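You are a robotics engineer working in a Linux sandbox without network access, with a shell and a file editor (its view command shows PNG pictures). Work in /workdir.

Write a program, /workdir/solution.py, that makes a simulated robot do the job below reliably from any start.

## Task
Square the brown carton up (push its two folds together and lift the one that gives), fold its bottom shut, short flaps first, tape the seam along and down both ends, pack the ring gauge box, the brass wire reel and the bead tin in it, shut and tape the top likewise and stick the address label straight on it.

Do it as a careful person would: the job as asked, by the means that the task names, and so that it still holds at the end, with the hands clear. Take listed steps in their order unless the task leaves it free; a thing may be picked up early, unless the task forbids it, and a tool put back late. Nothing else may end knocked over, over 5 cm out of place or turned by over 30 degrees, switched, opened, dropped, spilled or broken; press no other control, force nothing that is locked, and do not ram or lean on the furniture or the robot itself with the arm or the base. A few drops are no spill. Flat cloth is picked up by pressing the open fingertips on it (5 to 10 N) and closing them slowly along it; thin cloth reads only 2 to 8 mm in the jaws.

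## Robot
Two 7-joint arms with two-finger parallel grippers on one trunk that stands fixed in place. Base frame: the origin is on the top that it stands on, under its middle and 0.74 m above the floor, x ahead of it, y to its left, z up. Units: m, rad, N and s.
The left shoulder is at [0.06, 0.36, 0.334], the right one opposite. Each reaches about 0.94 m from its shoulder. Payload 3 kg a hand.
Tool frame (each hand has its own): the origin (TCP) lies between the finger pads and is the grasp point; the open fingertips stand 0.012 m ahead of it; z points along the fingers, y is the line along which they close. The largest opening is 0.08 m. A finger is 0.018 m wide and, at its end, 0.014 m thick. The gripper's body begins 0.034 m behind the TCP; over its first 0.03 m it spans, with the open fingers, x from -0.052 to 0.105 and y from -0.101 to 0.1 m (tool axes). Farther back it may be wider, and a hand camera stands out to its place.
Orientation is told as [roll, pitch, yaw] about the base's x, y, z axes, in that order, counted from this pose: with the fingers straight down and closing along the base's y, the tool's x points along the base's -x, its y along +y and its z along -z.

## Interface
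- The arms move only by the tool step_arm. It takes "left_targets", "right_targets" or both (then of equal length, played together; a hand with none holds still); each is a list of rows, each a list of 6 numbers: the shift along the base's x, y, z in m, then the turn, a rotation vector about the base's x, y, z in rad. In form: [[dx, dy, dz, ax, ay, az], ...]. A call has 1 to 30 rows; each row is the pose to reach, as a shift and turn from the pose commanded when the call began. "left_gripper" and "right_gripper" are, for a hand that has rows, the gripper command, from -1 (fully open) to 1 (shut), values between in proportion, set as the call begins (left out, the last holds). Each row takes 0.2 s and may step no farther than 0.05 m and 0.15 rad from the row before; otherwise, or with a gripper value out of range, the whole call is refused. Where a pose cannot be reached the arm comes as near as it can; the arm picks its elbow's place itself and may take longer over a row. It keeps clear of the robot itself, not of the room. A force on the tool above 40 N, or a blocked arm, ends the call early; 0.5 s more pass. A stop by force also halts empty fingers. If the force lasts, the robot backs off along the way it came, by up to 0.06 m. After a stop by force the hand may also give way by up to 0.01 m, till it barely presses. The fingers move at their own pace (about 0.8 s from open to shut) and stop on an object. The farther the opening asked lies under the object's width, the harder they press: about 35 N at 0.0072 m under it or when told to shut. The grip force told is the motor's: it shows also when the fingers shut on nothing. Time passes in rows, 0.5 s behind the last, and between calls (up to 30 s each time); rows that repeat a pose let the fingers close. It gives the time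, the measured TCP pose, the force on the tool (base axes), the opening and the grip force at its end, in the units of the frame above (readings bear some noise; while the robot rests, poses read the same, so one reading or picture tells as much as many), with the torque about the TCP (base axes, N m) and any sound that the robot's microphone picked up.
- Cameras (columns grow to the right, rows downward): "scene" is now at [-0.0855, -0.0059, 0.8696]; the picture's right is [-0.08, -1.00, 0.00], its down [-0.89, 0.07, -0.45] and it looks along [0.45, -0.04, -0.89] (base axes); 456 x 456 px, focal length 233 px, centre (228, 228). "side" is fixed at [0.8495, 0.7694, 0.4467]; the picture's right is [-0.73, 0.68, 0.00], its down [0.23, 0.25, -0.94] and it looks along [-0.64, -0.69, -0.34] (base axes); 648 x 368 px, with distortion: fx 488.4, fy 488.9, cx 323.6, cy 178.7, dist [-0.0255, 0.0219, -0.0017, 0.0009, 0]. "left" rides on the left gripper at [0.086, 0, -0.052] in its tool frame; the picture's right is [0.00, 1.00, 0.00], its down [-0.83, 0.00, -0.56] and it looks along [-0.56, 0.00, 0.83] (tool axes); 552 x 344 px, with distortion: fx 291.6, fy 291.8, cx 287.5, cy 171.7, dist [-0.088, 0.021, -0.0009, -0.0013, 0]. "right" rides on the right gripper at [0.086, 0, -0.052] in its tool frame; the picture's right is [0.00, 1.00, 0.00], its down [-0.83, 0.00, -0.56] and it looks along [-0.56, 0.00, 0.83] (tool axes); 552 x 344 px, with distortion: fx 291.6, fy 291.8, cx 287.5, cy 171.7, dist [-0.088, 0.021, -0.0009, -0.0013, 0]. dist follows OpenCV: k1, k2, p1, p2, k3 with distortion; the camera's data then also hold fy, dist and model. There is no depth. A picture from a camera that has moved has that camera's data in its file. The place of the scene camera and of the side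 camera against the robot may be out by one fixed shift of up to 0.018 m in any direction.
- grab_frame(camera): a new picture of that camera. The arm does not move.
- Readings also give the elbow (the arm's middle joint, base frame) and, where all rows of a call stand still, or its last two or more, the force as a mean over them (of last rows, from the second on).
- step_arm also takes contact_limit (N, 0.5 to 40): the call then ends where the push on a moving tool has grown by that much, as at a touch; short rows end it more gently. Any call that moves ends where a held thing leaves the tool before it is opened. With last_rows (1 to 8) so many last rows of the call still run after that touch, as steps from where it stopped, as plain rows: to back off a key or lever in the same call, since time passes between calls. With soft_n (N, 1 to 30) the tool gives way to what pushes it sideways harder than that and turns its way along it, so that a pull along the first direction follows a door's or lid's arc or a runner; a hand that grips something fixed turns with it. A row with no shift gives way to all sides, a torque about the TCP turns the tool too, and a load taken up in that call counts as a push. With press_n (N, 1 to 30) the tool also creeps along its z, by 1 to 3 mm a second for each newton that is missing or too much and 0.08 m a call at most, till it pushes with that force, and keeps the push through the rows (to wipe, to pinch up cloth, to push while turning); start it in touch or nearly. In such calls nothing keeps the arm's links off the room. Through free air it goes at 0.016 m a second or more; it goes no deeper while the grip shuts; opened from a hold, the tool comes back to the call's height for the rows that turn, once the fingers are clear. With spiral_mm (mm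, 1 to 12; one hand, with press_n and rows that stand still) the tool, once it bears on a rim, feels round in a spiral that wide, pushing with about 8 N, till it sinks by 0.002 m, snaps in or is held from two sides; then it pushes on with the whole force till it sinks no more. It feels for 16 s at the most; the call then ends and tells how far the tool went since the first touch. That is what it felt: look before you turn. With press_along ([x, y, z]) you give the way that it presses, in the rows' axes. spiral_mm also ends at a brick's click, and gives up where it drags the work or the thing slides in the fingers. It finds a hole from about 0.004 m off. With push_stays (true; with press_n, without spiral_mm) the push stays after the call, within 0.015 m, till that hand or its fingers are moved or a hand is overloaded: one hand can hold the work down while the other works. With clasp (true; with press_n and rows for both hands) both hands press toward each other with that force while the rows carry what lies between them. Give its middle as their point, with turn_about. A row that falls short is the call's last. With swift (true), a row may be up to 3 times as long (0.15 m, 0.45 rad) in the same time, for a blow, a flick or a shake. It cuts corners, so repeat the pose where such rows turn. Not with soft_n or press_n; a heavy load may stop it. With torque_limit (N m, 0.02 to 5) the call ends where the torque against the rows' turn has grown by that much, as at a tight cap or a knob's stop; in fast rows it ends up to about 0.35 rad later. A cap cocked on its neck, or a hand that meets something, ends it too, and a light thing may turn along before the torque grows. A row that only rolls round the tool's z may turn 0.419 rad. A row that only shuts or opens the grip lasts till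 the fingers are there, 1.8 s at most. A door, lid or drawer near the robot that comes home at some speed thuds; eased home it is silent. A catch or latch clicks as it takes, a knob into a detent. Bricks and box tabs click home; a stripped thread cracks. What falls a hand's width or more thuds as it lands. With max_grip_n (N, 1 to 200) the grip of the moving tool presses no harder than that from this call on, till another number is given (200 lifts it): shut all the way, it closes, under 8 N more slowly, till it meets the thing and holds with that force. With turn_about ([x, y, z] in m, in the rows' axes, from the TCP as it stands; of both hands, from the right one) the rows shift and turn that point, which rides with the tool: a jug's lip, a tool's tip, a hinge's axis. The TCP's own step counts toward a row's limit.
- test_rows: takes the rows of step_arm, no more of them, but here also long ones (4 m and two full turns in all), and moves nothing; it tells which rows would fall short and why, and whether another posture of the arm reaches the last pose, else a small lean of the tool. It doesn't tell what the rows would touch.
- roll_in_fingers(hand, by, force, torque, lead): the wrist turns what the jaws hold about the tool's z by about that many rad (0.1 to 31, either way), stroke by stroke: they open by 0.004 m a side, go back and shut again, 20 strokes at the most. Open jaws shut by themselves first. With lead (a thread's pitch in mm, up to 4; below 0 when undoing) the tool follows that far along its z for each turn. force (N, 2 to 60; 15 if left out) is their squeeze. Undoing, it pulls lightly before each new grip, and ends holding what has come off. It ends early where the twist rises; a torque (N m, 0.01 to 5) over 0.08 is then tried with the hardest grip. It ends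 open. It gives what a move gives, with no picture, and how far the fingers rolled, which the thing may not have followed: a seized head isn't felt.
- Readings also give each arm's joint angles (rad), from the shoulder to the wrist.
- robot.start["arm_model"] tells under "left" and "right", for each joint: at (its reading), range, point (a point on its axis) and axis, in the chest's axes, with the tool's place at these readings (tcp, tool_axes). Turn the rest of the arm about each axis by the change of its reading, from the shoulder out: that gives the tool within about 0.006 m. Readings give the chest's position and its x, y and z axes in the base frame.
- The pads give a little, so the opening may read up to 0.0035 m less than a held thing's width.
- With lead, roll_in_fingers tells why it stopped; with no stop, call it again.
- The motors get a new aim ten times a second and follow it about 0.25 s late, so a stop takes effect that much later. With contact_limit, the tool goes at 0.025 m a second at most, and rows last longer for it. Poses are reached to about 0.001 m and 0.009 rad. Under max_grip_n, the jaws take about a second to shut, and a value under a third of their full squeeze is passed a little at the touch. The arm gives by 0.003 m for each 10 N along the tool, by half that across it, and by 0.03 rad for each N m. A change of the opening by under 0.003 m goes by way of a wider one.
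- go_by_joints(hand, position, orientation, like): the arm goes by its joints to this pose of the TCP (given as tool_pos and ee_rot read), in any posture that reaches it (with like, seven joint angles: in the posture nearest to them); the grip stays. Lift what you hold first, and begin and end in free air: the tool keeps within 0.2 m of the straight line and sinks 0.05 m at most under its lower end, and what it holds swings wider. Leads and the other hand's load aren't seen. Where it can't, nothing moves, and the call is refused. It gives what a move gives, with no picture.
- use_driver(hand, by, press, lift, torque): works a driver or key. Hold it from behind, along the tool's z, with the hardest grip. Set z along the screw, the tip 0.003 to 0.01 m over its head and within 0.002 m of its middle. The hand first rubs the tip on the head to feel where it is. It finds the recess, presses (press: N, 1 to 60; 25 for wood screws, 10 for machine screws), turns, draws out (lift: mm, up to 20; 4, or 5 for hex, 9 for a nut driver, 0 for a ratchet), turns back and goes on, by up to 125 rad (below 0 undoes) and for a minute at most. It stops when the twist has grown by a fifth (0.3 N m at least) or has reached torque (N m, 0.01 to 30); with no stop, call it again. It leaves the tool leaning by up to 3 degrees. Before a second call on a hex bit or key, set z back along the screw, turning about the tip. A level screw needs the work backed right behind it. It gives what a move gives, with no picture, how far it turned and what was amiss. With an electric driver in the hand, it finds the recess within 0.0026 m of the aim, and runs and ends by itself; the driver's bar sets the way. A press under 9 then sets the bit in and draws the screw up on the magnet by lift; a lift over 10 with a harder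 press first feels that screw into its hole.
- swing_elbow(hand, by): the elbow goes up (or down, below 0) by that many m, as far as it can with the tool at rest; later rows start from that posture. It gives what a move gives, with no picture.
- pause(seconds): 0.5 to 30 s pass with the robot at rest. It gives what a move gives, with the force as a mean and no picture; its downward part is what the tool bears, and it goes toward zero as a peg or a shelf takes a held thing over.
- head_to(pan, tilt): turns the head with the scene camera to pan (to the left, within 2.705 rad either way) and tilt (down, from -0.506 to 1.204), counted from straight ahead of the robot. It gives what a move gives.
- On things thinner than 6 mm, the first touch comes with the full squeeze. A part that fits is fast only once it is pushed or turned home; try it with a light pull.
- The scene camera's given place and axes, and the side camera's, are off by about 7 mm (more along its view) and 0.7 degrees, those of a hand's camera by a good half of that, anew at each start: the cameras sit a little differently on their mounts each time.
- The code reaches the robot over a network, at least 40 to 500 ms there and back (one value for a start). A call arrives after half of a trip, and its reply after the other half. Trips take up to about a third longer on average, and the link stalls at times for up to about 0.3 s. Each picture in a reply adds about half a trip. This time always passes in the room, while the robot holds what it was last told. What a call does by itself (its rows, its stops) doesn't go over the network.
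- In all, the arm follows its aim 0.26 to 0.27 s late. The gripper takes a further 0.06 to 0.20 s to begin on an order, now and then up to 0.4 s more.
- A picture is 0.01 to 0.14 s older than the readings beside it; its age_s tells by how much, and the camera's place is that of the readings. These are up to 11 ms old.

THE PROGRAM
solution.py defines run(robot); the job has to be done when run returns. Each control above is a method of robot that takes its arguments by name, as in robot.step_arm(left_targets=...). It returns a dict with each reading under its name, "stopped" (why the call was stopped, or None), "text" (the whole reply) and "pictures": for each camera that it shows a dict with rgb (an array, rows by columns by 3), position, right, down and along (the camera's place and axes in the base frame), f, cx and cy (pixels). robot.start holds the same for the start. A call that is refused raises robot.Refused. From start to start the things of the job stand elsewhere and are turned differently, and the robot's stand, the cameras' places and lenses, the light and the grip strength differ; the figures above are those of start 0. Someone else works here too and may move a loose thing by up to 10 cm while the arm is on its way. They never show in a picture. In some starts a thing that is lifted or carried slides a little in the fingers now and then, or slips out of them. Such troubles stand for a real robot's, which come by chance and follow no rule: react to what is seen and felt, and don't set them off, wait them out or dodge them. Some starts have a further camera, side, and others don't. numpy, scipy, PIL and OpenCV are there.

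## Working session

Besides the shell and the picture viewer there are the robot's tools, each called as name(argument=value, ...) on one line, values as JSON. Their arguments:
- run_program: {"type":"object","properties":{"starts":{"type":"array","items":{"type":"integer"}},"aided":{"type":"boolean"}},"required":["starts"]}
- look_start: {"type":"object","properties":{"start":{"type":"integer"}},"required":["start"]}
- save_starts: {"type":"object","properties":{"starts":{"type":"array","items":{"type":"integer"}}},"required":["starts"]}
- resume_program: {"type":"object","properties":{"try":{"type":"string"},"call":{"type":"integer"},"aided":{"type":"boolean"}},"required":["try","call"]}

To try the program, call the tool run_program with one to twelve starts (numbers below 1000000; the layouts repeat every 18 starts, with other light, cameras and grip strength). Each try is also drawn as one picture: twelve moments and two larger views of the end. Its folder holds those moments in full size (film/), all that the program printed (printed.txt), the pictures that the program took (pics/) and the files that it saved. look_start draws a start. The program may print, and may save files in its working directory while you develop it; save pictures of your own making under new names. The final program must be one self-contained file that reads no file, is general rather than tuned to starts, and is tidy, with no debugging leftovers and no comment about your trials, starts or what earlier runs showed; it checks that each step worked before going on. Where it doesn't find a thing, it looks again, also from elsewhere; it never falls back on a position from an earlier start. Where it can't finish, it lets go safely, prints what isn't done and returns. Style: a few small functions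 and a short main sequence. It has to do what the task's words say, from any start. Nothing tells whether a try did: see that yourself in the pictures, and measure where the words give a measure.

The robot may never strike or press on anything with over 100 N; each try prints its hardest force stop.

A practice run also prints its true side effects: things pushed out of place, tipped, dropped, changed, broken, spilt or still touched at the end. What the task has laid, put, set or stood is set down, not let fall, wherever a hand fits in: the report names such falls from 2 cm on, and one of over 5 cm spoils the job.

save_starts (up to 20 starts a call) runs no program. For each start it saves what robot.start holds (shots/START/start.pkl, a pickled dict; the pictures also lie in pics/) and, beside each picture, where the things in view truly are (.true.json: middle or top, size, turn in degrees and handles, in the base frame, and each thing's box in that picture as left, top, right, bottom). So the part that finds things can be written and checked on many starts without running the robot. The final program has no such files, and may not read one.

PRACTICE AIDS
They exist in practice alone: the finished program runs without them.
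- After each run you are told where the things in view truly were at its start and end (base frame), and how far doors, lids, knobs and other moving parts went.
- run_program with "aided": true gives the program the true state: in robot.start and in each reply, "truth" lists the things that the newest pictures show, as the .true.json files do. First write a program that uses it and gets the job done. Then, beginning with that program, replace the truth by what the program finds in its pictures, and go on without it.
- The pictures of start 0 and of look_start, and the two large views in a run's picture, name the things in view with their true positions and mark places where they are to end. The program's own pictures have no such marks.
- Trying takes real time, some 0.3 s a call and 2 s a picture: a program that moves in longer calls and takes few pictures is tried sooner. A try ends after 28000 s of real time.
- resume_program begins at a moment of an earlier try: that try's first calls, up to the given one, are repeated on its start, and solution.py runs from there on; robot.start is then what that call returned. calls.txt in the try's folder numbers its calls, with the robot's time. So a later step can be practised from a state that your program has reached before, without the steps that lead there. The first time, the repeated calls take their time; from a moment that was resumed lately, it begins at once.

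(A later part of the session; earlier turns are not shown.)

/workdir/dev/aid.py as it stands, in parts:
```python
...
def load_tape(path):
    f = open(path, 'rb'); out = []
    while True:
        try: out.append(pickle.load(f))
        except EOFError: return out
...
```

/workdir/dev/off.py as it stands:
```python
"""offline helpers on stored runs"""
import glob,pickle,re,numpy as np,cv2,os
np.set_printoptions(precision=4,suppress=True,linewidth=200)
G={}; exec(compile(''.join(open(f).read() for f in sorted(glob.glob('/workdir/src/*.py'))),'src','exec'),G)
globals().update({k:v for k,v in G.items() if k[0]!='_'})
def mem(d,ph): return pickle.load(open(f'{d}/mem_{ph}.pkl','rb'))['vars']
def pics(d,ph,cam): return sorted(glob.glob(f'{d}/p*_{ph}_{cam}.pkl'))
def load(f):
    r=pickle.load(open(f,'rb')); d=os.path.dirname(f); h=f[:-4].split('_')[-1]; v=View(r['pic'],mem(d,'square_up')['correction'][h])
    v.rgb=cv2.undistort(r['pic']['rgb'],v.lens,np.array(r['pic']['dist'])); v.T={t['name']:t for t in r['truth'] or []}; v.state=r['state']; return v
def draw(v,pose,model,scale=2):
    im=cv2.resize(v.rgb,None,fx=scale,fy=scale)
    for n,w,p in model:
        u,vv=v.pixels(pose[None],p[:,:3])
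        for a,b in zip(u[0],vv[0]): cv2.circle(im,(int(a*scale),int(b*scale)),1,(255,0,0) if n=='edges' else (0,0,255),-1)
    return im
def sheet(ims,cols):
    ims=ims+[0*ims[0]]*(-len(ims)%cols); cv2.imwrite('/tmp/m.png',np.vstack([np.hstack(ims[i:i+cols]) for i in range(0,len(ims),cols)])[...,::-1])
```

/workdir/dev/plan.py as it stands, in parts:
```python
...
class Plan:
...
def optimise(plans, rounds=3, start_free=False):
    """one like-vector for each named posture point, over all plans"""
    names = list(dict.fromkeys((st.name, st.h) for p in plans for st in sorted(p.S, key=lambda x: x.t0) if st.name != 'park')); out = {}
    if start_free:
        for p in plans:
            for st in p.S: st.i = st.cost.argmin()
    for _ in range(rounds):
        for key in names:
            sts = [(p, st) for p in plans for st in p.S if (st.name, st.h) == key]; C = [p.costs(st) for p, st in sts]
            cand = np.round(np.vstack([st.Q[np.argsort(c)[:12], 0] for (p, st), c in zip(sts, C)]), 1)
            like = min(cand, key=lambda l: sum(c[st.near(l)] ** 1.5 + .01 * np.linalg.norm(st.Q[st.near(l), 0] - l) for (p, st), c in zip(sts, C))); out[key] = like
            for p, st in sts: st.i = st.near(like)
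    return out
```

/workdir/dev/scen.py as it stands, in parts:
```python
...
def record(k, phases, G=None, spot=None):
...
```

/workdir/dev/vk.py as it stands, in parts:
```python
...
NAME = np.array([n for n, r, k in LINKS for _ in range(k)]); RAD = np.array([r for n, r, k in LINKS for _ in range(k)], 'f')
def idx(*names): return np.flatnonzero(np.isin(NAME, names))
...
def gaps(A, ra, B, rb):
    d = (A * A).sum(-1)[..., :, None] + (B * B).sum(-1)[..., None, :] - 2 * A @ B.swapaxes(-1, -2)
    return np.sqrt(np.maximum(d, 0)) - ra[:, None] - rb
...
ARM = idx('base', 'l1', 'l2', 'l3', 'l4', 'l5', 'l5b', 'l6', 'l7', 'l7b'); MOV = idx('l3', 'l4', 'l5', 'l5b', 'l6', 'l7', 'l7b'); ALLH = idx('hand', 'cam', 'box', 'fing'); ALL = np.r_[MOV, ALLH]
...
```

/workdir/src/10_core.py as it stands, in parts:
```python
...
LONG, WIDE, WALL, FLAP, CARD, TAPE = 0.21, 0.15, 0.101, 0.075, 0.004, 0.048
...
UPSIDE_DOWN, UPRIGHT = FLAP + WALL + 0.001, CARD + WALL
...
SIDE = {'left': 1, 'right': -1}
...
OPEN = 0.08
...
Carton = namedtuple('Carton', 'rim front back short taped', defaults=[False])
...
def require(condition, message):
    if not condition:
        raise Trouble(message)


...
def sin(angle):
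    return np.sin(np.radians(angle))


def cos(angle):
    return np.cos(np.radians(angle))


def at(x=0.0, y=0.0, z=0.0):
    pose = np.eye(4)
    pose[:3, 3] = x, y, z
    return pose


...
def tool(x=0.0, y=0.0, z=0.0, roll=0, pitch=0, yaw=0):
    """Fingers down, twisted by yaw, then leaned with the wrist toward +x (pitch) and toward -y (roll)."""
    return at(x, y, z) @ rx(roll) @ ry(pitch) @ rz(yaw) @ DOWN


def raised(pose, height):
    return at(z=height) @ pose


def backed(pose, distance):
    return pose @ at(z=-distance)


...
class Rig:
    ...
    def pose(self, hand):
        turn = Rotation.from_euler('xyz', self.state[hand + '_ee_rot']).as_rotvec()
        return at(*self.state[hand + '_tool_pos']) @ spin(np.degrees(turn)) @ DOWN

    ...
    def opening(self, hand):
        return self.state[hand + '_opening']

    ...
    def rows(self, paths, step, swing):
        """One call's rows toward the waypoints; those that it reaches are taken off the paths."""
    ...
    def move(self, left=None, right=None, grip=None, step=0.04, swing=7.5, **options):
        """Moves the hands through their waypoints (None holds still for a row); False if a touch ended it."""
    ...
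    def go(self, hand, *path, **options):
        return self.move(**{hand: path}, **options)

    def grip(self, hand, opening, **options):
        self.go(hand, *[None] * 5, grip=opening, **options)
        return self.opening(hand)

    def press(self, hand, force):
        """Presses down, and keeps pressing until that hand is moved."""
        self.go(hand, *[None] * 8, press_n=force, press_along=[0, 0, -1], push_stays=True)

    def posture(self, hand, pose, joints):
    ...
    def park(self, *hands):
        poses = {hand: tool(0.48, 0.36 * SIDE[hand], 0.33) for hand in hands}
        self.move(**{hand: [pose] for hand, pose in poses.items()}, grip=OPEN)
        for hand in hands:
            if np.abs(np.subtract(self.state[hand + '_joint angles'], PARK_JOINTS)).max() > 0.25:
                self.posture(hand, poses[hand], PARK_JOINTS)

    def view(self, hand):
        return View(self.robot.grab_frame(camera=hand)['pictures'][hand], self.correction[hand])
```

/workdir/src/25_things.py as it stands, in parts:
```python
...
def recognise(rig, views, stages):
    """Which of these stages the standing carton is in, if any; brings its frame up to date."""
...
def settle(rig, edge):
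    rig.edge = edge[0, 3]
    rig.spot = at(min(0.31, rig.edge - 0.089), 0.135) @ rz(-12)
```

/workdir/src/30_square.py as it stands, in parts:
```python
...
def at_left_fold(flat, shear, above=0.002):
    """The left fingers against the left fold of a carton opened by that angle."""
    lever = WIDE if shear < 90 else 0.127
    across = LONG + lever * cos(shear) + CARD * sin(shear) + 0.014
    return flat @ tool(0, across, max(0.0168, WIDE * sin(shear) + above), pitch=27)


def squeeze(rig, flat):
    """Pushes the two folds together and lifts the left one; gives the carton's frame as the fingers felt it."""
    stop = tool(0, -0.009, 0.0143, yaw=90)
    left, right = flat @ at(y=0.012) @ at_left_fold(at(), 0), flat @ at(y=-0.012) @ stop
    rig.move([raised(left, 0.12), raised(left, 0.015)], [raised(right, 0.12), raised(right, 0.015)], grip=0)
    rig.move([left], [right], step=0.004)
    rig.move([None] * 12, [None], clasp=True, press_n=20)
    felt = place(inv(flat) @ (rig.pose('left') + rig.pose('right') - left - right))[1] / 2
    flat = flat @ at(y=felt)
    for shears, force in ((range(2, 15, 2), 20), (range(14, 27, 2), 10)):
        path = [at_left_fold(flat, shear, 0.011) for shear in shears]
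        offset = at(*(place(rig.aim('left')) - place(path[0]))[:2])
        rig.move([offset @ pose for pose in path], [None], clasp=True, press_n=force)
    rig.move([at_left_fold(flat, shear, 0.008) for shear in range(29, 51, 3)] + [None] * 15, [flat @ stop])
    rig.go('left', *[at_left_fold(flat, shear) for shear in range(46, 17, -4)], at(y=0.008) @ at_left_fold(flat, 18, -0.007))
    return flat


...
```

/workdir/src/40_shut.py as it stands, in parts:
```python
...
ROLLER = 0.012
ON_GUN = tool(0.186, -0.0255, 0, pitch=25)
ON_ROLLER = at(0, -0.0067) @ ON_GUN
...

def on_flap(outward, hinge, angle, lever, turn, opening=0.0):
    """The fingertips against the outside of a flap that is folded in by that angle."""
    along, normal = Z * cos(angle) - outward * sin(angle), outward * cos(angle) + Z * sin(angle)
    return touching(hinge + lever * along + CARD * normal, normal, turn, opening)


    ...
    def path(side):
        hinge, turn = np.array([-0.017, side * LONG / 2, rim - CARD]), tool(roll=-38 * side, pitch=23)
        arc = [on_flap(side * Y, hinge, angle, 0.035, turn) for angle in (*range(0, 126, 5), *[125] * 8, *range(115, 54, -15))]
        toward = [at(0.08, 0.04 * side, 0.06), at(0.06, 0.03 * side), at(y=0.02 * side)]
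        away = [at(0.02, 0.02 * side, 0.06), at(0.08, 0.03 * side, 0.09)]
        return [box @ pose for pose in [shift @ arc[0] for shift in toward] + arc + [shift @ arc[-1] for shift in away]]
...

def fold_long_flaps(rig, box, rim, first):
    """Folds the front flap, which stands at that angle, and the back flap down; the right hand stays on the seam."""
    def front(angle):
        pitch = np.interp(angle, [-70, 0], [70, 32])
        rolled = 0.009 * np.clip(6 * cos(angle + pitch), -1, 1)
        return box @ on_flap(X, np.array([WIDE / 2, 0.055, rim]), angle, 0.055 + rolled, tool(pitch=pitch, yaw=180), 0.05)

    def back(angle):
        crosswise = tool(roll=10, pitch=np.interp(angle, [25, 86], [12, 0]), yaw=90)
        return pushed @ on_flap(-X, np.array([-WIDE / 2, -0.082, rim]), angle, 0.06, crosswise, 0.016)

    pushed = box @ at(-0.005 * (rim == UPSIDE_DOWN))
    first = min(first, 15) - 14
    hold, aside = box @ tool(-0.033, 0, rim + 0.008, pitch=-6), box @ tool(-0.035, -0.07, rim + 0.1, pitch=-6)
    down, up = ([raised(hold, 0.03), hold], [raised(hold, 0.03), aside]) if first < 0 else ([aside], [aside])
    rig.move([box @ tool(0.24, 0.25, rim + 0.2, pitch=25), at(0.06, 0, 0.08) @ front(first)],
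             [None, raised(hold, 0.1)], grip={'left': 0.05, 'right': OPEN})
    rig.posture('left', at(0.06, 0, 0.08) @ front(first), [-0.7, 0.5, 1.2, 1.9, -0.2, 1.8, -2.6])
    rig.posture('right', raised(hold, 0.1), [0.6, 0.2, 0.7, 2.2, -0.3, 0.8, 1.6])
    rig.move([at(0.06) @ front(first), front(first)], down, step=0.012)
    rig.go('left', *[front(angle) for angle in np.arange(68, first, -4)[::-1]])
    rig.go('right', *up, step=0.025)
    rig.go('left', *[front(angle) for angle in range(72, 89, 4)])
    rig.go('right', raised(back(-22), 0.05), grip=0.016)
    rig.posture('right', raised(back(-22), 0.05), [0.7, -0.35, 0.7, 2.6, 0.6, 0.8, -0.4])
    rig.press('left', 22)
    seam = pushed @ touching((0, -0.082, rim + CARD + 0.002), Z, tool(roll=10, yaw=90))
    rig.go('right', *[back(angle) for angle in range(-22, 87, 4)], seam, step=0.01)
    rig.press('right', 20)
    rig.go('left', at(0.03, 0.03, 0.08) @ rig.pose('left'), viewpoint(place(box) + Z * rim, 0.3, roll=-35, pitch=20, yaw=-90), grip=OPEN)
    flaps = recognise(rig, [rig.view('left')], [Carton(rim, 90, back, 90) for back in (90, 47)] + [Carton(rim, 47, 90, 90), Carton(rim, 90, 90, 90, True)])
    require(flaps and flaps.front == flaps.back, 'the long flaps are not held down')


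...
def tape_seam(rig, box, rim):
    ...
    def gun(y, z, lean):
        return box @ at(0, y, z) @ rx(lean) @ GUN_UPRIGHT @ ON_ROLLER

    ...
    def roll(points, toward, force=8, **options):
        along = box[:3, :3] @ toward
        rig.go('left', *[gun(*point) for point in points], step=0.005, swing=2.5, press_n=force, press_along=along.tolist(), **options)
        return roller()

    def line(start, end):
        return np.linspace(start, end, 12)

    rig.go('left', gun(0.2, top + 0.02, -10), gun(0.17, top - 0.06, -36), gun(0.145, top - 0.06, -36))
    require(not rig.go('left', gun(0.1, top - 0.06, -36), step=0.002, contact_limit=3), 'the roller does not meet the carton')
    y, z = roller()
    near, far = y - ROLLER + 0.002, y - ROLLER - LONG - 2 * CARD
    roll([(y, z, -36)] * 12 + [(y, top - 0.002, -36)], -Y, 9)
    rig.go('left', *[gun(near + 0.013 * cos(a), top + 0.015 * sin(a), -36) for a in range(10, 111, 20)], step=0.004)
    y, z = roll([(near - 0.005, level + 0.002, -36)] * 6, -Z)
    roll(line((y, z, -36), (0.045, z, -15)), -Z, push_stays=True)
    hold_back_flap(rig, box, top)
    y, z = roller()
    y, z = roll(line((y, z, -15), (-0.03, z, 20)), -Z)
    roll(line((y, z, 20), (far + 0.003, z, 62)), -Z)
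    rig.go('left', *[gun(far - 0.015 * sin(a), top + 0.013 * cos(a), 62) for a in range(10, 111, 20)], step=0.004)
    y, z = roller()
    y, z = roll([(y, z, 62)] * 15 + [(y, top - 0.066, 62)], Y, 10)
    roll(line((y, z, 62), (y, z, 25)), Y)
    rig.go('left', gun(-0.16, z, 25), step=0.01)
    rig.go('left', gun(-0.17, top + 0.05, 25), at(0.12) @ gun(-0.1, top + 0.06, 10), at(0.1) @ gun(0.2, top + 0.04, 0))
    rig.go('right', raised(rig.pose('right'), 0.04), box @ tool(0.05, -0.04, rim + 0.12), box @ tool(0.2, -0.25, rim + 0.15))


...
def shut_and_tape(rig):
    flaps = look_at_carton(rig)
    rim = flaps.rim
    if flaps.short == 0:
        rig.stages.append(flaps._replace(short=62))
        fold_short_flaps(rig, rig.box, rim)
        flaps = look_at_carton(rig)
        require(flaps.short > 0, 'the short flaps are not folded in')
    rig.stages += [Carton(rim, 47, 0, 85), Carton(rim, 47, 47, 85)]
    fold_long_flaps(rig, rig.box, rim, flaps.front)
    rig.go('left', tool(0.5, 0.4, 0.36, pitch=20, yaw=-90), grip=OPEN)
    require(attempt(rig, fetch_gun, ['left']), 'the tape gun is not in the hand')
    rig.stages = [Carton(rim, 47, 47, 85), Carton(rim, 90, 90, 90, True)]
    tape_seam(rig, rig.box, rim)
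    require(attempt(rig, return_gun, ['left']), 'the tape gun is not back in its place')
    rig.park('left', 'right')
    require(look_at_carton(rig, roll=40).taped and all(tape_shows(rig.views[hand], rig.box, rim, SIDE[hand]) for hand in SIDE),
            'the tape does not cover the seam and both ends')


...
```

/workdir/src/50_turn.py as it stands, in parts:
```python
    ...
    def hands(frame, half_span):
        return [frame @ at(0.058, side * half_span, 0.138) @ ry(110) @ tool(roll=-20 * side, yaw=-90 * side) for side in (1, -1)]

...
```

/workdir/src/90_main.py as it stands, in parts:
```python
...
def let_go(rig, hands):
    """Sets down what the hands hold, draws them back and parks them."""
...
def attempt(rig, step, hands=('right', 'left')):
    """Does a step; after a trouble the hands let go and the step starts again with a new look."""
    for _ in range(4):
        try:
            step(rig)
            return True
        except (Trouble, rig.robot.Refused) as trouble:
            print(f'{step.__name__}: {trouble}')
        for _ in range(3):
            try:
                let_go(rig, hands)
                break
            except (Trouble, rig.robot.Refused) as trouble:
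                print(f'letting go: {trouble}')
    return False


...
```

```bash
cd /workdir/runs; cat ../dev/stroke.py | head -30; python ../dev/stroke.py 046_start79 | tr ';' '\n' | head -30 | cut -c1-150;  python ../dev/stroke.py 046_start74 | tr ';' '\n' | head -24 | cut -c1-150
```

```text
from off import *; import aid,sys
for d in sys.argv[1:]:
    d=glob.glob(f'../runs/{d}')[0]; t={n+1:r for n,nm,r in aid.load_tape(d+'/tape.pkl')}; L=open(d+'/log.txt').read().split('\n'); on=False; rows=[]
    for l in L:
        if l.startswith('-- tape_seam'): on=True; rows=[]
        m=re.match(r'\[(\d+)\] st(\d+) L',l)
        if on and m: rows.append((int(m[1]),m[2]))
        if on and '] tape_seam' in l:
            on=False; c=eval(l[l.rindex('(['):]); box=at(*c[0][:2])@rz(c[1]-90); print(d[8:],'true',c)
            for n,k in rows[2:-1]:
                r=t[n]; rig=Rig.__new__(Rig); rig.state=r; P=inv(box)@rig.pose('left')@inv(ON_ROLLER); R=P@inv(GUN_UPRIGHT); F=box[:3,:3].T@rig.force('left')+[0,0,4]
                print(f" {n} r{k} x{P[0,3]*1e3:.0f} y{P[1,3]*1e3:.0f} z{(P[2,3]-c[0][2]-.009)*1e3:.0f} lean{np.degrees(np.arctan2(R[2,1],R[1,1])):.0f} Fy{F[1]:.1f} Fz{F[2]:.1f} o{r['left_opening']*1e3:.1f} {r.get('heard','')}".replace(', ','+').replace("'",""),end=';')
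            print()
046_start79 true ([0.302, 0.131, 0.171], 80.0)
 83 r24 x2 y112 z-7 lean-35 Fy3.9 Fz-1.0 o23.6 rip
 84 r15 x3 y110 z13 lean-36 Fy-0.6 Fz0.9 o21.9 
 85 r6 x3 y108 z12 lean-37 Fy1.2 Fz6.6 o21.9 rip
 86 r30 x3 y50 z-7 lean-19 Fy-0.8 Fz7.2 o25.7 rip+rip+rip+rip
 87 r8 x3 y45 z-2 lean-16 Fy2.4 Fz8.4 o25.1 
 92 r30 x5 y-5 z-4 lean7 Fy2.3 Fz18.1 o30.0 rip+rip+rip+rip+rip
 93 r15 x5 y-30 z10 lean19 Fy-0.3 Fz16.4 o28.4 rip
 94 r30 x7 y-74 z10 lean48 Fy-0.6 Fz4.0 o22.0 rip+rip+rip
 95 r15 x8 y-102 z10 lean62 Fy-0.5 Fz3.4 o22.0 rip
 96 r12 x6 y-120 z-6 lean62 Fy-0.0 Fz0.1 o22.0 
 97 r28 x7 y-97 z-70 lean61 Fy-4.3 Fz0.5 o25.7 
 98 r30 x7 y-125 z-65 lean29 Fy-6.7 Fz5.5 o24.8 
 99 r10 x9 y-128 z-63 lean24 Fy-12.8 Fz16.1 o25.3 
 100 r4 x8 y-154 z-71 lean25 Fy-0.5 Fz0.0 o22.5 

046_start74 true ([0.305, 0.133, 0.171], 78.0)
 83 r24 x3 y120 z-8 lean-34 Fy7.3 Fz-0.3 o21.9 rip+rip
 84 r14 x3 y108 z14 lean-36 Fy-0.2 Fz-0.4 o21.8 
 85 r6 x2 y106 z10 lean-37 Fy0.9 Fz6.5 o21.8 rip
 86 r30 x2 y50 z5 lean-20 Fy2.2 Fz14.7 o22.9 rip+rip+rip
 87 r5 x3 y45 z6 lean-16 Fy1.2 Fz10.2 o22.9 
 92 r30 x2 y-0 z10 lean8 Fy1.1 Fz9.4 o22.0 rip+rip+rip
 93 r15 x2 y-26 z10 lean20 Fy-0.5 Fz4.0 o22.0 rip
 94 r30 x2 y-78 z11 lean48 Fy-0.6 Fz2.5 o22.0 rip+rip
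 95 r15 x2 y-104 z11 lean62 Fy-1.3 Fz1.0 o22.0 rip
 96 r12 x-1 y-121 z-6 lean62 Fy-0.4 Fz-0.3 o22.0 
 97 r28 x2 y-113 z-72 lean59 Fy-8.8 Fz1.1 o22.3 rip+rip
 98 r30 x2 y-129 z-67 lean29 Fy-5.8 Fz5.1 o22.1 
 99 r8 x1 y-133 z-66 lean24 Fy-12.1 Fz11.3 o22.1 
 100 r3 x2 y-155 z-70 lean25 Fy0.0 Fz0.0 o22.1 

046_start74 true ([0.309, 0.13, 0.008], 80.0)
 254 r24 x2 y118 z83 lean-34 Fy7.3 Fz-1.0 o22.1 snap+rip+rip
 255 r13 x0 y105 z104 lean-36 Fy1.1 Fz-0.3 o21.9 
 256 r6 x2 y104 z98 lean-37 Fy0.1 Fz6.0 o21.9 rip
 257 r30 x3 y50 z94 lean-20 Fy1.3 Fz14.7 o22.7 rip+rip+rip
 258 r5 x2 y48 z94 lean-16 Fy0.7 Fz10.9 o22.7 
 263 r30 x2 y2 z97 lean8 Fy1.5 Fz9.5 o21.7 rip+rip
 264 r15 x1 y-25 z98 lean20 Fy-0.0 Fz4.5 o21.7 rip+rip
```

```bash
cd /workdir/dev; python - <<'E'
import pickle,numpy as np,glob,aid
for d in sorted(glob.glob('../runs/044_start5*')+glob.glob('../runs/046_start7*')):
    out=[];g=0
    for n,nm,r in aid.load_tape(d+'/tape.pkl'):
        if isinstance(r,str) or nm=='grab_frame': continue
        g=max(g,r['left_grasp_force'])
        if r.get('heard'): out.append(f"{n+1}:{''.join(w[0] if w=='rip' else '<'+w+'>' for w in str(r['heard']).replace('[','').replace(']','').replace(chr(39),'').split(', '))}")
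    print(d[-11:],'grip',g,' '.join(out))
E
grep -i -h "tape" ../runs/046_start7[14]/printed.txt | cut -c1-400 | head
```

```text
044_start56 grip 22.8 80:rr 82:r 83:rrrr 89:rrrr 90:r 91:rrr 92:r 94:rr 98:<snap> 243:r 244:r<snap>rr 246:r 247:rrrr 253:rrrrr 255:rrr 256:r 258:rr<snap>rr 262:<snap>
046_start71 grip 40.1 83:rr 85:r 86:rrr 92:rr 93:rr 94:rr 95:rr 97:rr 101:<snap> 254:r 255:<snap>rr 257:r 258:rrr 264:rr 265:rr 266:rr 267:r 269:rr<snap>r 273:<snap>
046_start73 grip 25.4 84:rr 86:r 87:rrrr 88:r 93:rrr 95:rr 96:r 98:rr 102:<snap> 256:r 257:<snap>rr 259:r 260:rrrr 266:rrr 268:rrr 271:rr<snap>rr 275:<snap>
046_start74 grip 40.8 83:rr 85:r 86:rrr 92:rrr 93:r 94:rr 95:r 97:rr 101:<snap> 253:r 254:<snap>rr 256:r 257:rrr 263:rr 264:rr 265:rr 266:r 268:rr<snap>r 269:<snap>
046_start78 grip 40.6 89:rr 91:r 92:rrr 98:rrr 99:r 100:rr 101:r 103:rr 107:<snap> 260:r 261:<snap>rr 263:r 264:rrr 270:rr 271:rr 272:rr 273:rr 275:rr<snap>r 276:<snap>
046_start79 grip 21.7 83:r 85:r 86:rrrr 92:rrrrr 93:r 94:rrr 95:r 101:<snap>
```

```bash
cd /workdir; cp -r src /tmp/src_046; python - <<'E'
def sub(f,*pairs):
    s=open('src/'+f).read()
    for a,b in pairs:
        assert a in s,a; s=s.replace(a,b)
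    open('src/'+f,'w').write(s)
sub('10_core.py',("""        self.go(hand, *[None] * 8, press_n=force, press_along=[0, 0, -1], push_stays=True)
""","""        height = self.pose(hand)[2, 3]
        self.go(hand, *[None] * 8, press_n=force, press_along=[0, 0, -1], push_stays=True)
        require(self.pose(hand)[2, 3] > height - 0.025, f'the {hand} hand finds nothing to press on')
"""))
sub('30_square.py',("max(0.0168, WIDE","max(0.018, WIDE"),
("    rig.move([left], [right], step=0.004)\n","""    rig.move([raised(left, 0.006)], [raised(right, 0.006)], step=0.004, contact_limit=8)
    rig.move([left], [right], step=0.001, contact_limit=4)
    require(max(rig.pose(hand)[2, 3] for hand in SIDE) < 0.022, 'the fingers do not come down beside the folds')
"""))
sub('40_shut.py',
("rolled = 0.009 * np.clip(6 * cos(angle + pitch), -1, 1)","lever = np.interp(angle, [0, 45], [0.058, 0.052]) + 0.009 * np.clip(6 * cos(angle + pitch), -1, 1)"),
("angle, 0.055 + rolled,","angle, lever,"),
("box @ tool(-0.033, 0, rim + 0.008, pitch=-6)","box @ tool(-0.036, 0, rim + 0.006, pitch=-6)"),
("[-0.7, 0.5, 1.2, 1.9, -0.2, 1.8, -2.6])","[-0.4, 1.2, 1.1, 1.4, -0.4, 2.2, -2.3])"),
("[0.6, 0.2, 0.7, 2.2, -0.3, 0.8, 1.6]","[1.0, 0.1, 0.2, 2.3, -0.2, 0.8, 1.6]"),
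("def fold_long_flaps(rig, box, rim, first):","def fold_long_flaps(rig, box, flaps):"),
('"""Folds the front flap, which stands at that angle, and the back flap down;','"""Folds the front flap and the back flap down;'),
("""    pushed = box @ at(-0.005 * (rim == UPSIDE_DOWN))
    first = min(first, 15) - 14
""","""    rim, first = flaps.rim, min(flaps.front, 15) - 14
    pushed = box @ at(-0.004 * (rim == UPSIDE_DOWN))
"""),
("""    flaps = recognise(rig, [rig.view('left')], [Carton(rim, 90, back, 90) for back in (90, 47)] + [Carton(rim, 47, 90, 90), Carton(rim, 90, 90, 90, True)])
""","""    flaps = recognise(rig, [rig.view('left')], [flaps] if flaps.taped else [Carton(rim, *angles, 90) for angles in ((90, 90), (90, 47), (47, 90))])
"""),
("fold_long_flaps(rig, rig.box, rim, flaps.front)","fold_long_flaps(rig, rig.box, flaps)"),
("ON_GUN = tool(0.186,","ON_GUN = tool(0.182,"),
("""gun(0.17, top - 0.06, -36), gun(0.145, top - 0.06, -36))
    require(not rig.go('left', gun(0.1, top - 0.06, -36),""","""gun(0.175, top - 0.04, -42), gun(0.145, top - 0.058, -48))
    require(not rig.go('left', gun(0.1, top - 0.058, -48),"""),
("roll([(y, z, -36)] * 12 + [(y, top - 0.002, -36)], -Y, 9)","roll([(y, z, -48)] * 12 + [(y, top - 0.002, -48)], -Y, 9)"),
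("top + 0.015 * sin(a), -36) for a","top + 0.015 * sin(a), min(a / 6 - 48, -36)) for a"),
("top + 0.013 * cos(a), 62) for a","top + 0.013 * cos(a), 61 + a / 10) for a"),
("""    y, z = roll([(y, z, 62)] * 15 + [(y, top - 0.066, 62)], Y, 10)
    roll(line((y, z, 62), (y, z, 25)), Y)
""","""    y, z = roll([(y, z, 73)] * 15 + [(y, top - 0.064, 73)], Y, 9)
    roll([*line((y, z, 73), (y, z, 45)), *line((y, z, 45), (y - 0.016, z, 25))], Y, 6)
"""))
sub('90_main.py',("""    for hand in hands:
        if hand not in rig.held:
            rig.grip(hand, min(rig.opening(hand) + 0.016, OPEN))
        clear = backed(rig.pose(hand), 0.05)
        rig.go(hand, clear, raised(clear, max(0.3 - clear[2, 3], 0.03)), step=0.015)
""","""    for hand in hands:
        if hand not in rig.held:
            rig.grip(hand, min(rig.opening(hand) + 0.016, OPEN))
        clear = backed(rig.pose(hand), 0.05)
        rig.go(hand, clear, raised(clear, max(0.3 - clear[2, 3], 0.03)), step=0.015)
"""),("""        for _ in range(3):
            try:
                let_go(rig, hands)""","""        for order in (hands, hands[::-1], hands):
            try:
                let_go(rig, order)"""))
E
cd dev; python scen.py 0,11,13 square_up,shut_bottom,turn_over,pack,shut_top,stick_label | cut -c1-200 | grep -v "park L.*jump=3..$"
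```

```text
0 fetch_gun:718 L [-1.2 0.5 1.1 2.0 -0.5 1.4 -0.2] arms=0.005@tape_seam:775
0 hold_back_flap:786 R [-0.1 -0.4 1.2 2.5 0.5 0.9 0.9] pole=-0.030@hold_back_flap:787 arms=0.005@tape_seam:775
0 lay_down:841 L [-0.4 1.3 0.7 1.3 0.3 2.5 -0.6] lim4=0.068@lay_down:849 err=-0.014@lay_down:848
0 park R [-0.0 -0.4 0.0 2.5 0.0 1.0 -0.0] env=-0.046@stow:975
0 fetch_gun:718 L [-1.2 0.5 1.1 2.0 -0.5 1.4 -0.2] arms=0.018@tape_seam:775
0 hold_back_flap:786 R [-0.5 -0.5 1.6 2.5 0.7 0.7 0.8] pole=-0.058@hold_back_flap:787 arms=0.018@tape_seam:775
0 total 48.1
11 park L [-0.1 -0.4 0.1 2.5 0.0 1.0 -0.0] cross=0.016@drag_to_edge:562
11 park R [-0.1 -0.4 0.1 2.5 0.0 1.0 -0.0] cross=0.016@drag_to_edge:562
11 fetch_gun:718 L [-1.2 0.5 1.1 2.0 -0.5 1.4 -0.2] arms=0.036@tape_seam:775
11 hold_back_flap:786 R [-0.1 -0.5 1.2 2.5 0.6 0.9 0.9] pole=-0.032@hold_back_flap:787 arms=0.036@tape_seam:775
11 lay_down:841 L [-0.5 1.2 0.7 1.5 0.3 2.4 -0.6] lim4=0.070@lay_down:849
11 park R [-0.0 -0.4 0.0 2.5 0.0 1.0 -0.0] lim4=0.037@pick:958 env=-0.046@stow:975
11 fetch_gun:718 L [-1.2 0.5 1.1 2.0 -0.5 1.4 -0.2] arms=0.045@tape_seam:775
11 hold_back_flap:786 R [-0.4 -0.4 1.6 2.6 0.7 0.7 0.9] pole=-0.053@hold_back_flap:787 arms=0.045@tape_seam:775
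11 total 35.4
13 park L [-0.1 -0.4 0.1 2.5 0.0 1.0 -0.0] arms=0.038@drag_to_edge:562
13 park R [-0.1 -0.4 0.1 2.5 0.0 1.0 -0.0] arms=0.038@drag_to_edge:562
13 park L [-0.0 -0.4 0.0 2.5 0.0 1.0 -0.0] lim4=0.014@fold_short_flaps:669
13 fold_long_flaps:689 L [-0.9 1.1 1.8 2.0 -0.5 1.9 -2.1] jump=2.5
13 hold_back_flap:786 R [0.1 -0.6 1.2 2.6 0.7 0.9 1.0] pole=-0.007@hold_back_flap:787
13 return_gun:737 L [0.0 0.3 -0.3 2.0 -0.0 1.3 -0.6] lim4=0.033@put_down:725
13 lay_down:841 L [-0.6 1.1 0.7 1.7 0.2 2.3 -0.7] lim4=0.039@lay_down:849
13 park R [-0.0 -0.4 0.0 2.5 0.0 1.0 -0.0] env=-0.046@stow:975
13 park L [-0.0 -0.4 0.0 2.5 0.0 1.0 -0.0] lim4=0.008@fold_short_flaps:669
13 fold_long_flaps:696 R [0.8 -0.3 0.7 2.7 0.7 0.6 -0.5] sv=0.042@fold_long_flaps:699
13 hold_back_flap:786 R [-0.1 -0.4 1.5 2.6 0.7 0.7 1.0] pole=-0.023@tape_seam:779
13 return_gun:737 L [0.0 0.3 -0.3 2.0 -0.0 1.3 -0.6] lim4=0.033@put_down:725
13 park L [-0.0 -0.4 0.0 2.5 0.0 1.0 -0.0] lim4=0.035@stick_label:1027
13 park R [-0.0 -0.4 0.0 2.5 0.0 1.0 -0.0] lim4=0.083@take_label:1011 own=0.011@take_label:1009
13 total 35.7
```

```bash
cd /workdir/dev; python - <<'E'
s=open('plan.py').read()
s=s.replace("if st.name != 'park')); out = {}","if st.name != 'park' and not any(st.name.startswith(a[1:]) for a in sys.argv if a[0] == '='))); out = {}")
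open('plan.py','w').write(s)
E
python scen.py 0,11,13 shut_bottom,shut_top -o =hold_back =fold =return | cut -c1-200 | grep -v "park"; cat > /tmp/t.py <<'E'
import sys; sys.path.insert(0,'/workdir/dev')
from scen import *
f,env=record(0,['shut_bottom']); p=Plan(f.rows,f.posts,env,True)
Q={h:np.concatenate([x.Q[x.i] for x in p.S if x.h==h]) for h in HANDS}; C={h:np.concatenate([x.C[x.i] for x in p.S if x.h==h]) for h in HANDS}
a=gaps(C['left'][:,ARM],RAD[ARM],C['right'][:,ARM],RAD[ARM])
for t,r in enumerate(f.rows[:-1]):
    if r['w']!=f.rows[t+1]['w'] and r['w'].startswith(('tape')): i,j=np.unravel_index(a[t].argmin(),a[t].shape); print(r['w'],Q['left'][t].round(1),C['left'][t,idx('l4')[1]],C['right'][t,idx('l6')[1]],round(a[t].min(),3),NAME[ARM[i]],NAME[ARM[j]])
E
python /tmp/t.py
```

```text
fetch_gun:718 left [-1.3, 0.6, 1.2, 1.9, -0.6, 1.5, -0.2]
0 fetch_gun:718 L [-1.3 0.6 1.2 1.9 -0.6 1.5 -0.2] arms=0.008@tape_seam:775
0 hold_back_flap:786 R [-0.1 -0.4 1.2 2.5 0.5 0.9 0.9] pole=-0.030@hold_back_flap:787 arms=0.008@tape_seam:775
0 return_gun:737 L [0.1 0.3 -0.3 2.0 -0.0 1.3 -0.6] jump=2.3
0 fetch_gun:718 L [-1.3 0.6 1.2 1.9 -0.6 1.5 -0.2] arms=0.020@tape_seam:775
0 hold_back_flap:786 R [-0.5 -0.4 1.6 2.5 0.7 0.7 0.8] pole=-0.058@hold_back_flap:787 arms=0.020@tape_seam:775
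0 return_gun:737 L [0.1 0.3 -0.3 2.0 -0.0 1.3 -0.6] jump=2.3
0 total 27.1
11 fetch_gun:718 L [-1.3 0.6 1.2 1.9 -0.6 1.5 -0.2] arms=0.039@tape_seam:775
11 hold_back_flap:786 R [-0.1 -0.5 1.2 2.5 0.6 0.9 0.9] pole=-0.032@hold_back_flap:787 arms=0.039@tape_seam:775
11 return_gun:737 L [0.1 0.3 -0.3 2.0 -0.0 1.3 -0.6] jump=2.3
11 hold_back_flap:786 R [-0.4 -0.4 1.6 2.5 0.7 0.7 0.9] pole=-0.052@hold_back_flap:787
11 return_gun:737 L [0.1 0.3 -0.3 2.0 -0.0 1.3 -0.6] jump=2.3
11 total 19.7
13 fold_long_flaps:689 L [-0.9 1.1 1.8 2.0 -0.5 1.9 -2.1] jump=2.5
13 hold_back_flap:786 R [0.1 -0.6 1.2 2.6 0.7 1.0 1.0] pole=-0.006@hold_back_flap:787
13 return_gun:737 L [0.1 0.3 -0.3 2.0 -0.0 1.3 -0.6] lim4=0.033@put_down:725 jump=2.2
13 fold_long_flaps:696 R [0.7 -0.3 0.8 2.7 0.7 0.6 -0.5] sv=0.040@hold_back_flap:785
13 hold_back_flap:786 R [-0.1 -0.4 1.5 2.6 0.7 0.7 1.0] pole=-0.023@hold_back_flap:787
13 return_gun:737 L [0.1 0.3 -0.3 2.0 -0.0 1.3 -0.6] lim4=0.033@put_down:725 jump=2.3
13 total 19.9
tape_seam:761 [-1.4  1.4  1.4  2.  -0.5  2.3 -3. ] [0.18 0.66 0.39] [ 0.22 -0.04  0.39] 0.243 l2 l7
tape_seam:762 [-1.4  1.4  1.4  2.1 -0.4  2.3 -3. ] [0.19 0.66 0.39] [ 0.22 -0.04  0.39] 0.243 l2 l7
tape_seam:765 [-1.4  1.3  1.5  2.1 -0.3  2.3 -3. ] [0.18 0.65 0.42] [ 0.22 -0.04  0.39] 0.243 l2 l7
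tape_seam:766 [-1.4  1.2  1.6  2.1 -0.2  2.3 -2.8] [0.19 0.63 0.47] [ 0.22 -0.04  0.39] 0.242 l2 l7
tape_seam:767 [-1.4  1.2  1.6  2.1 -0.2  2.3 -2.8] [0.19 0.63 0.47] [ 0.22 -0.04  0.39] 0.242 l2 l7
tape_seam:768 [-1.3  0.9  1.7  2.2 -0.1  2.1 -2.5] [0.21 0.56 0.54] [ 0.22 -0.04  0.39] 0.178 l7 l7
tape_seam:771 [-0.6  0.6  1.4  1.9  0.2  2.1 -2. ] [0.26 0.39 0.59] [0.1  0.06 0.37] 0.082 l2 l7
tape_seam:772 [ 0.4  1.   0.9  1.3  0.2  2.3 -1.1] [0.31 0.19 0.47] [0.1  0.06 0.37] 0.054 l4 l7
tape_seam:773 [ 0.5  1.2  0.9  1.   0.2  2.3 -0.9] [0.29 0.15 0.41] [0.1  0.06 0.37] 0.02 l4 l7
tape_seam:775 [ 0.6  1.3  0.8  1.   0.1  2.3 -1. ] [0.29 0.13 0.38] [0.1  0.06 0.37] 0.005 l4 l7
tape_seam:776 [-0.1  0.8  1.2  1.7  0.1  1.9 -1.7] [0.32 0.3  0.52] [0.1  0.06 0.37] 0.086 l2 l7
tape_seam:777 [-0.   0.9  1.2  1.7  0.1  1.9 -1.7] [0.32 0.29 0.52] [0.1  0.06 0.37] 0.087 l2 l7
tape_seam:778 [-1.   0.9  1.5  1.6 -0.3  2.5 -2.5] [0.26 0.53 0.53] [0.1  0.06 0.37] 0.094 l2 l7
tape_seam:779 [-1.   0.9  1.5  1.6 -0.3  2.5 -2.5] [0.26 0.53 0.53] [ 0.37 -0.16  0.53] 0.407 l7 l7
```

```bash
cd /workdir; sed -i 's/rig.spot = at(min(0.31, rig.edge - 0.089)/rig.spot = at(min(0.288, rig.edge - 0.089)/' src/25_things.py; cd dev; python scen.py 0,13 square_up,shut_bottom,turn_over,pack,shut_top,stick_label | cut -c1-200 | grep -v "park L.*jump=3..$" | grep "^0"; cd ..; python dev/mk.py; python -c "print([(s,s%18) for s in range(90,110)])"
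```

```text
0 fetch_gun:718 L [-1.2 0.5 1.1 2.0 -0.5 1.4 -0.2] arms=0.031@tape_seam:775
0 hold_back_flap:786 R [-0.1 -0.5 1.2 2.5 0.6 0.9 0.9] pole=-0.033@hold_back_flap:787 arms=0.031@tape_seam:775
0 lay_down:841 L [-0.5 1.2 0.7 1.4 0.3 2.4 -0.6] lim4=0.068@lay_down:849 err=-0.010@lay_down:848
0 park R [-0.0 -0.4 0.0 2.5 0.0 1.0 -0.0] env=-0.046@stow:975
0 fetch_gun:718 L [-1.2 0.5 1.1 2.0 -0.5 1.4 -0.2] arms=0.042@tape_seam:775
0 hold_back_flap:786 R [-0.4 -0.4 1.6 2.5 0.7 0.7 0.9] pole=-0.054@hold_back_flap:787 arms=0.042@tape_seam:775
0 total 36.1
[(90, 0), (91, 1), (92, 2), (93, 3), (94, 4), (95, 5), (96, 6), (97, 7), (98, 8), (99, 9), (100, 10), (101, 11), (102, 12), (103, 13), (104, 14), (105, 15), (106, 16), (107, 17), (108, 0), (109, 1)]
```

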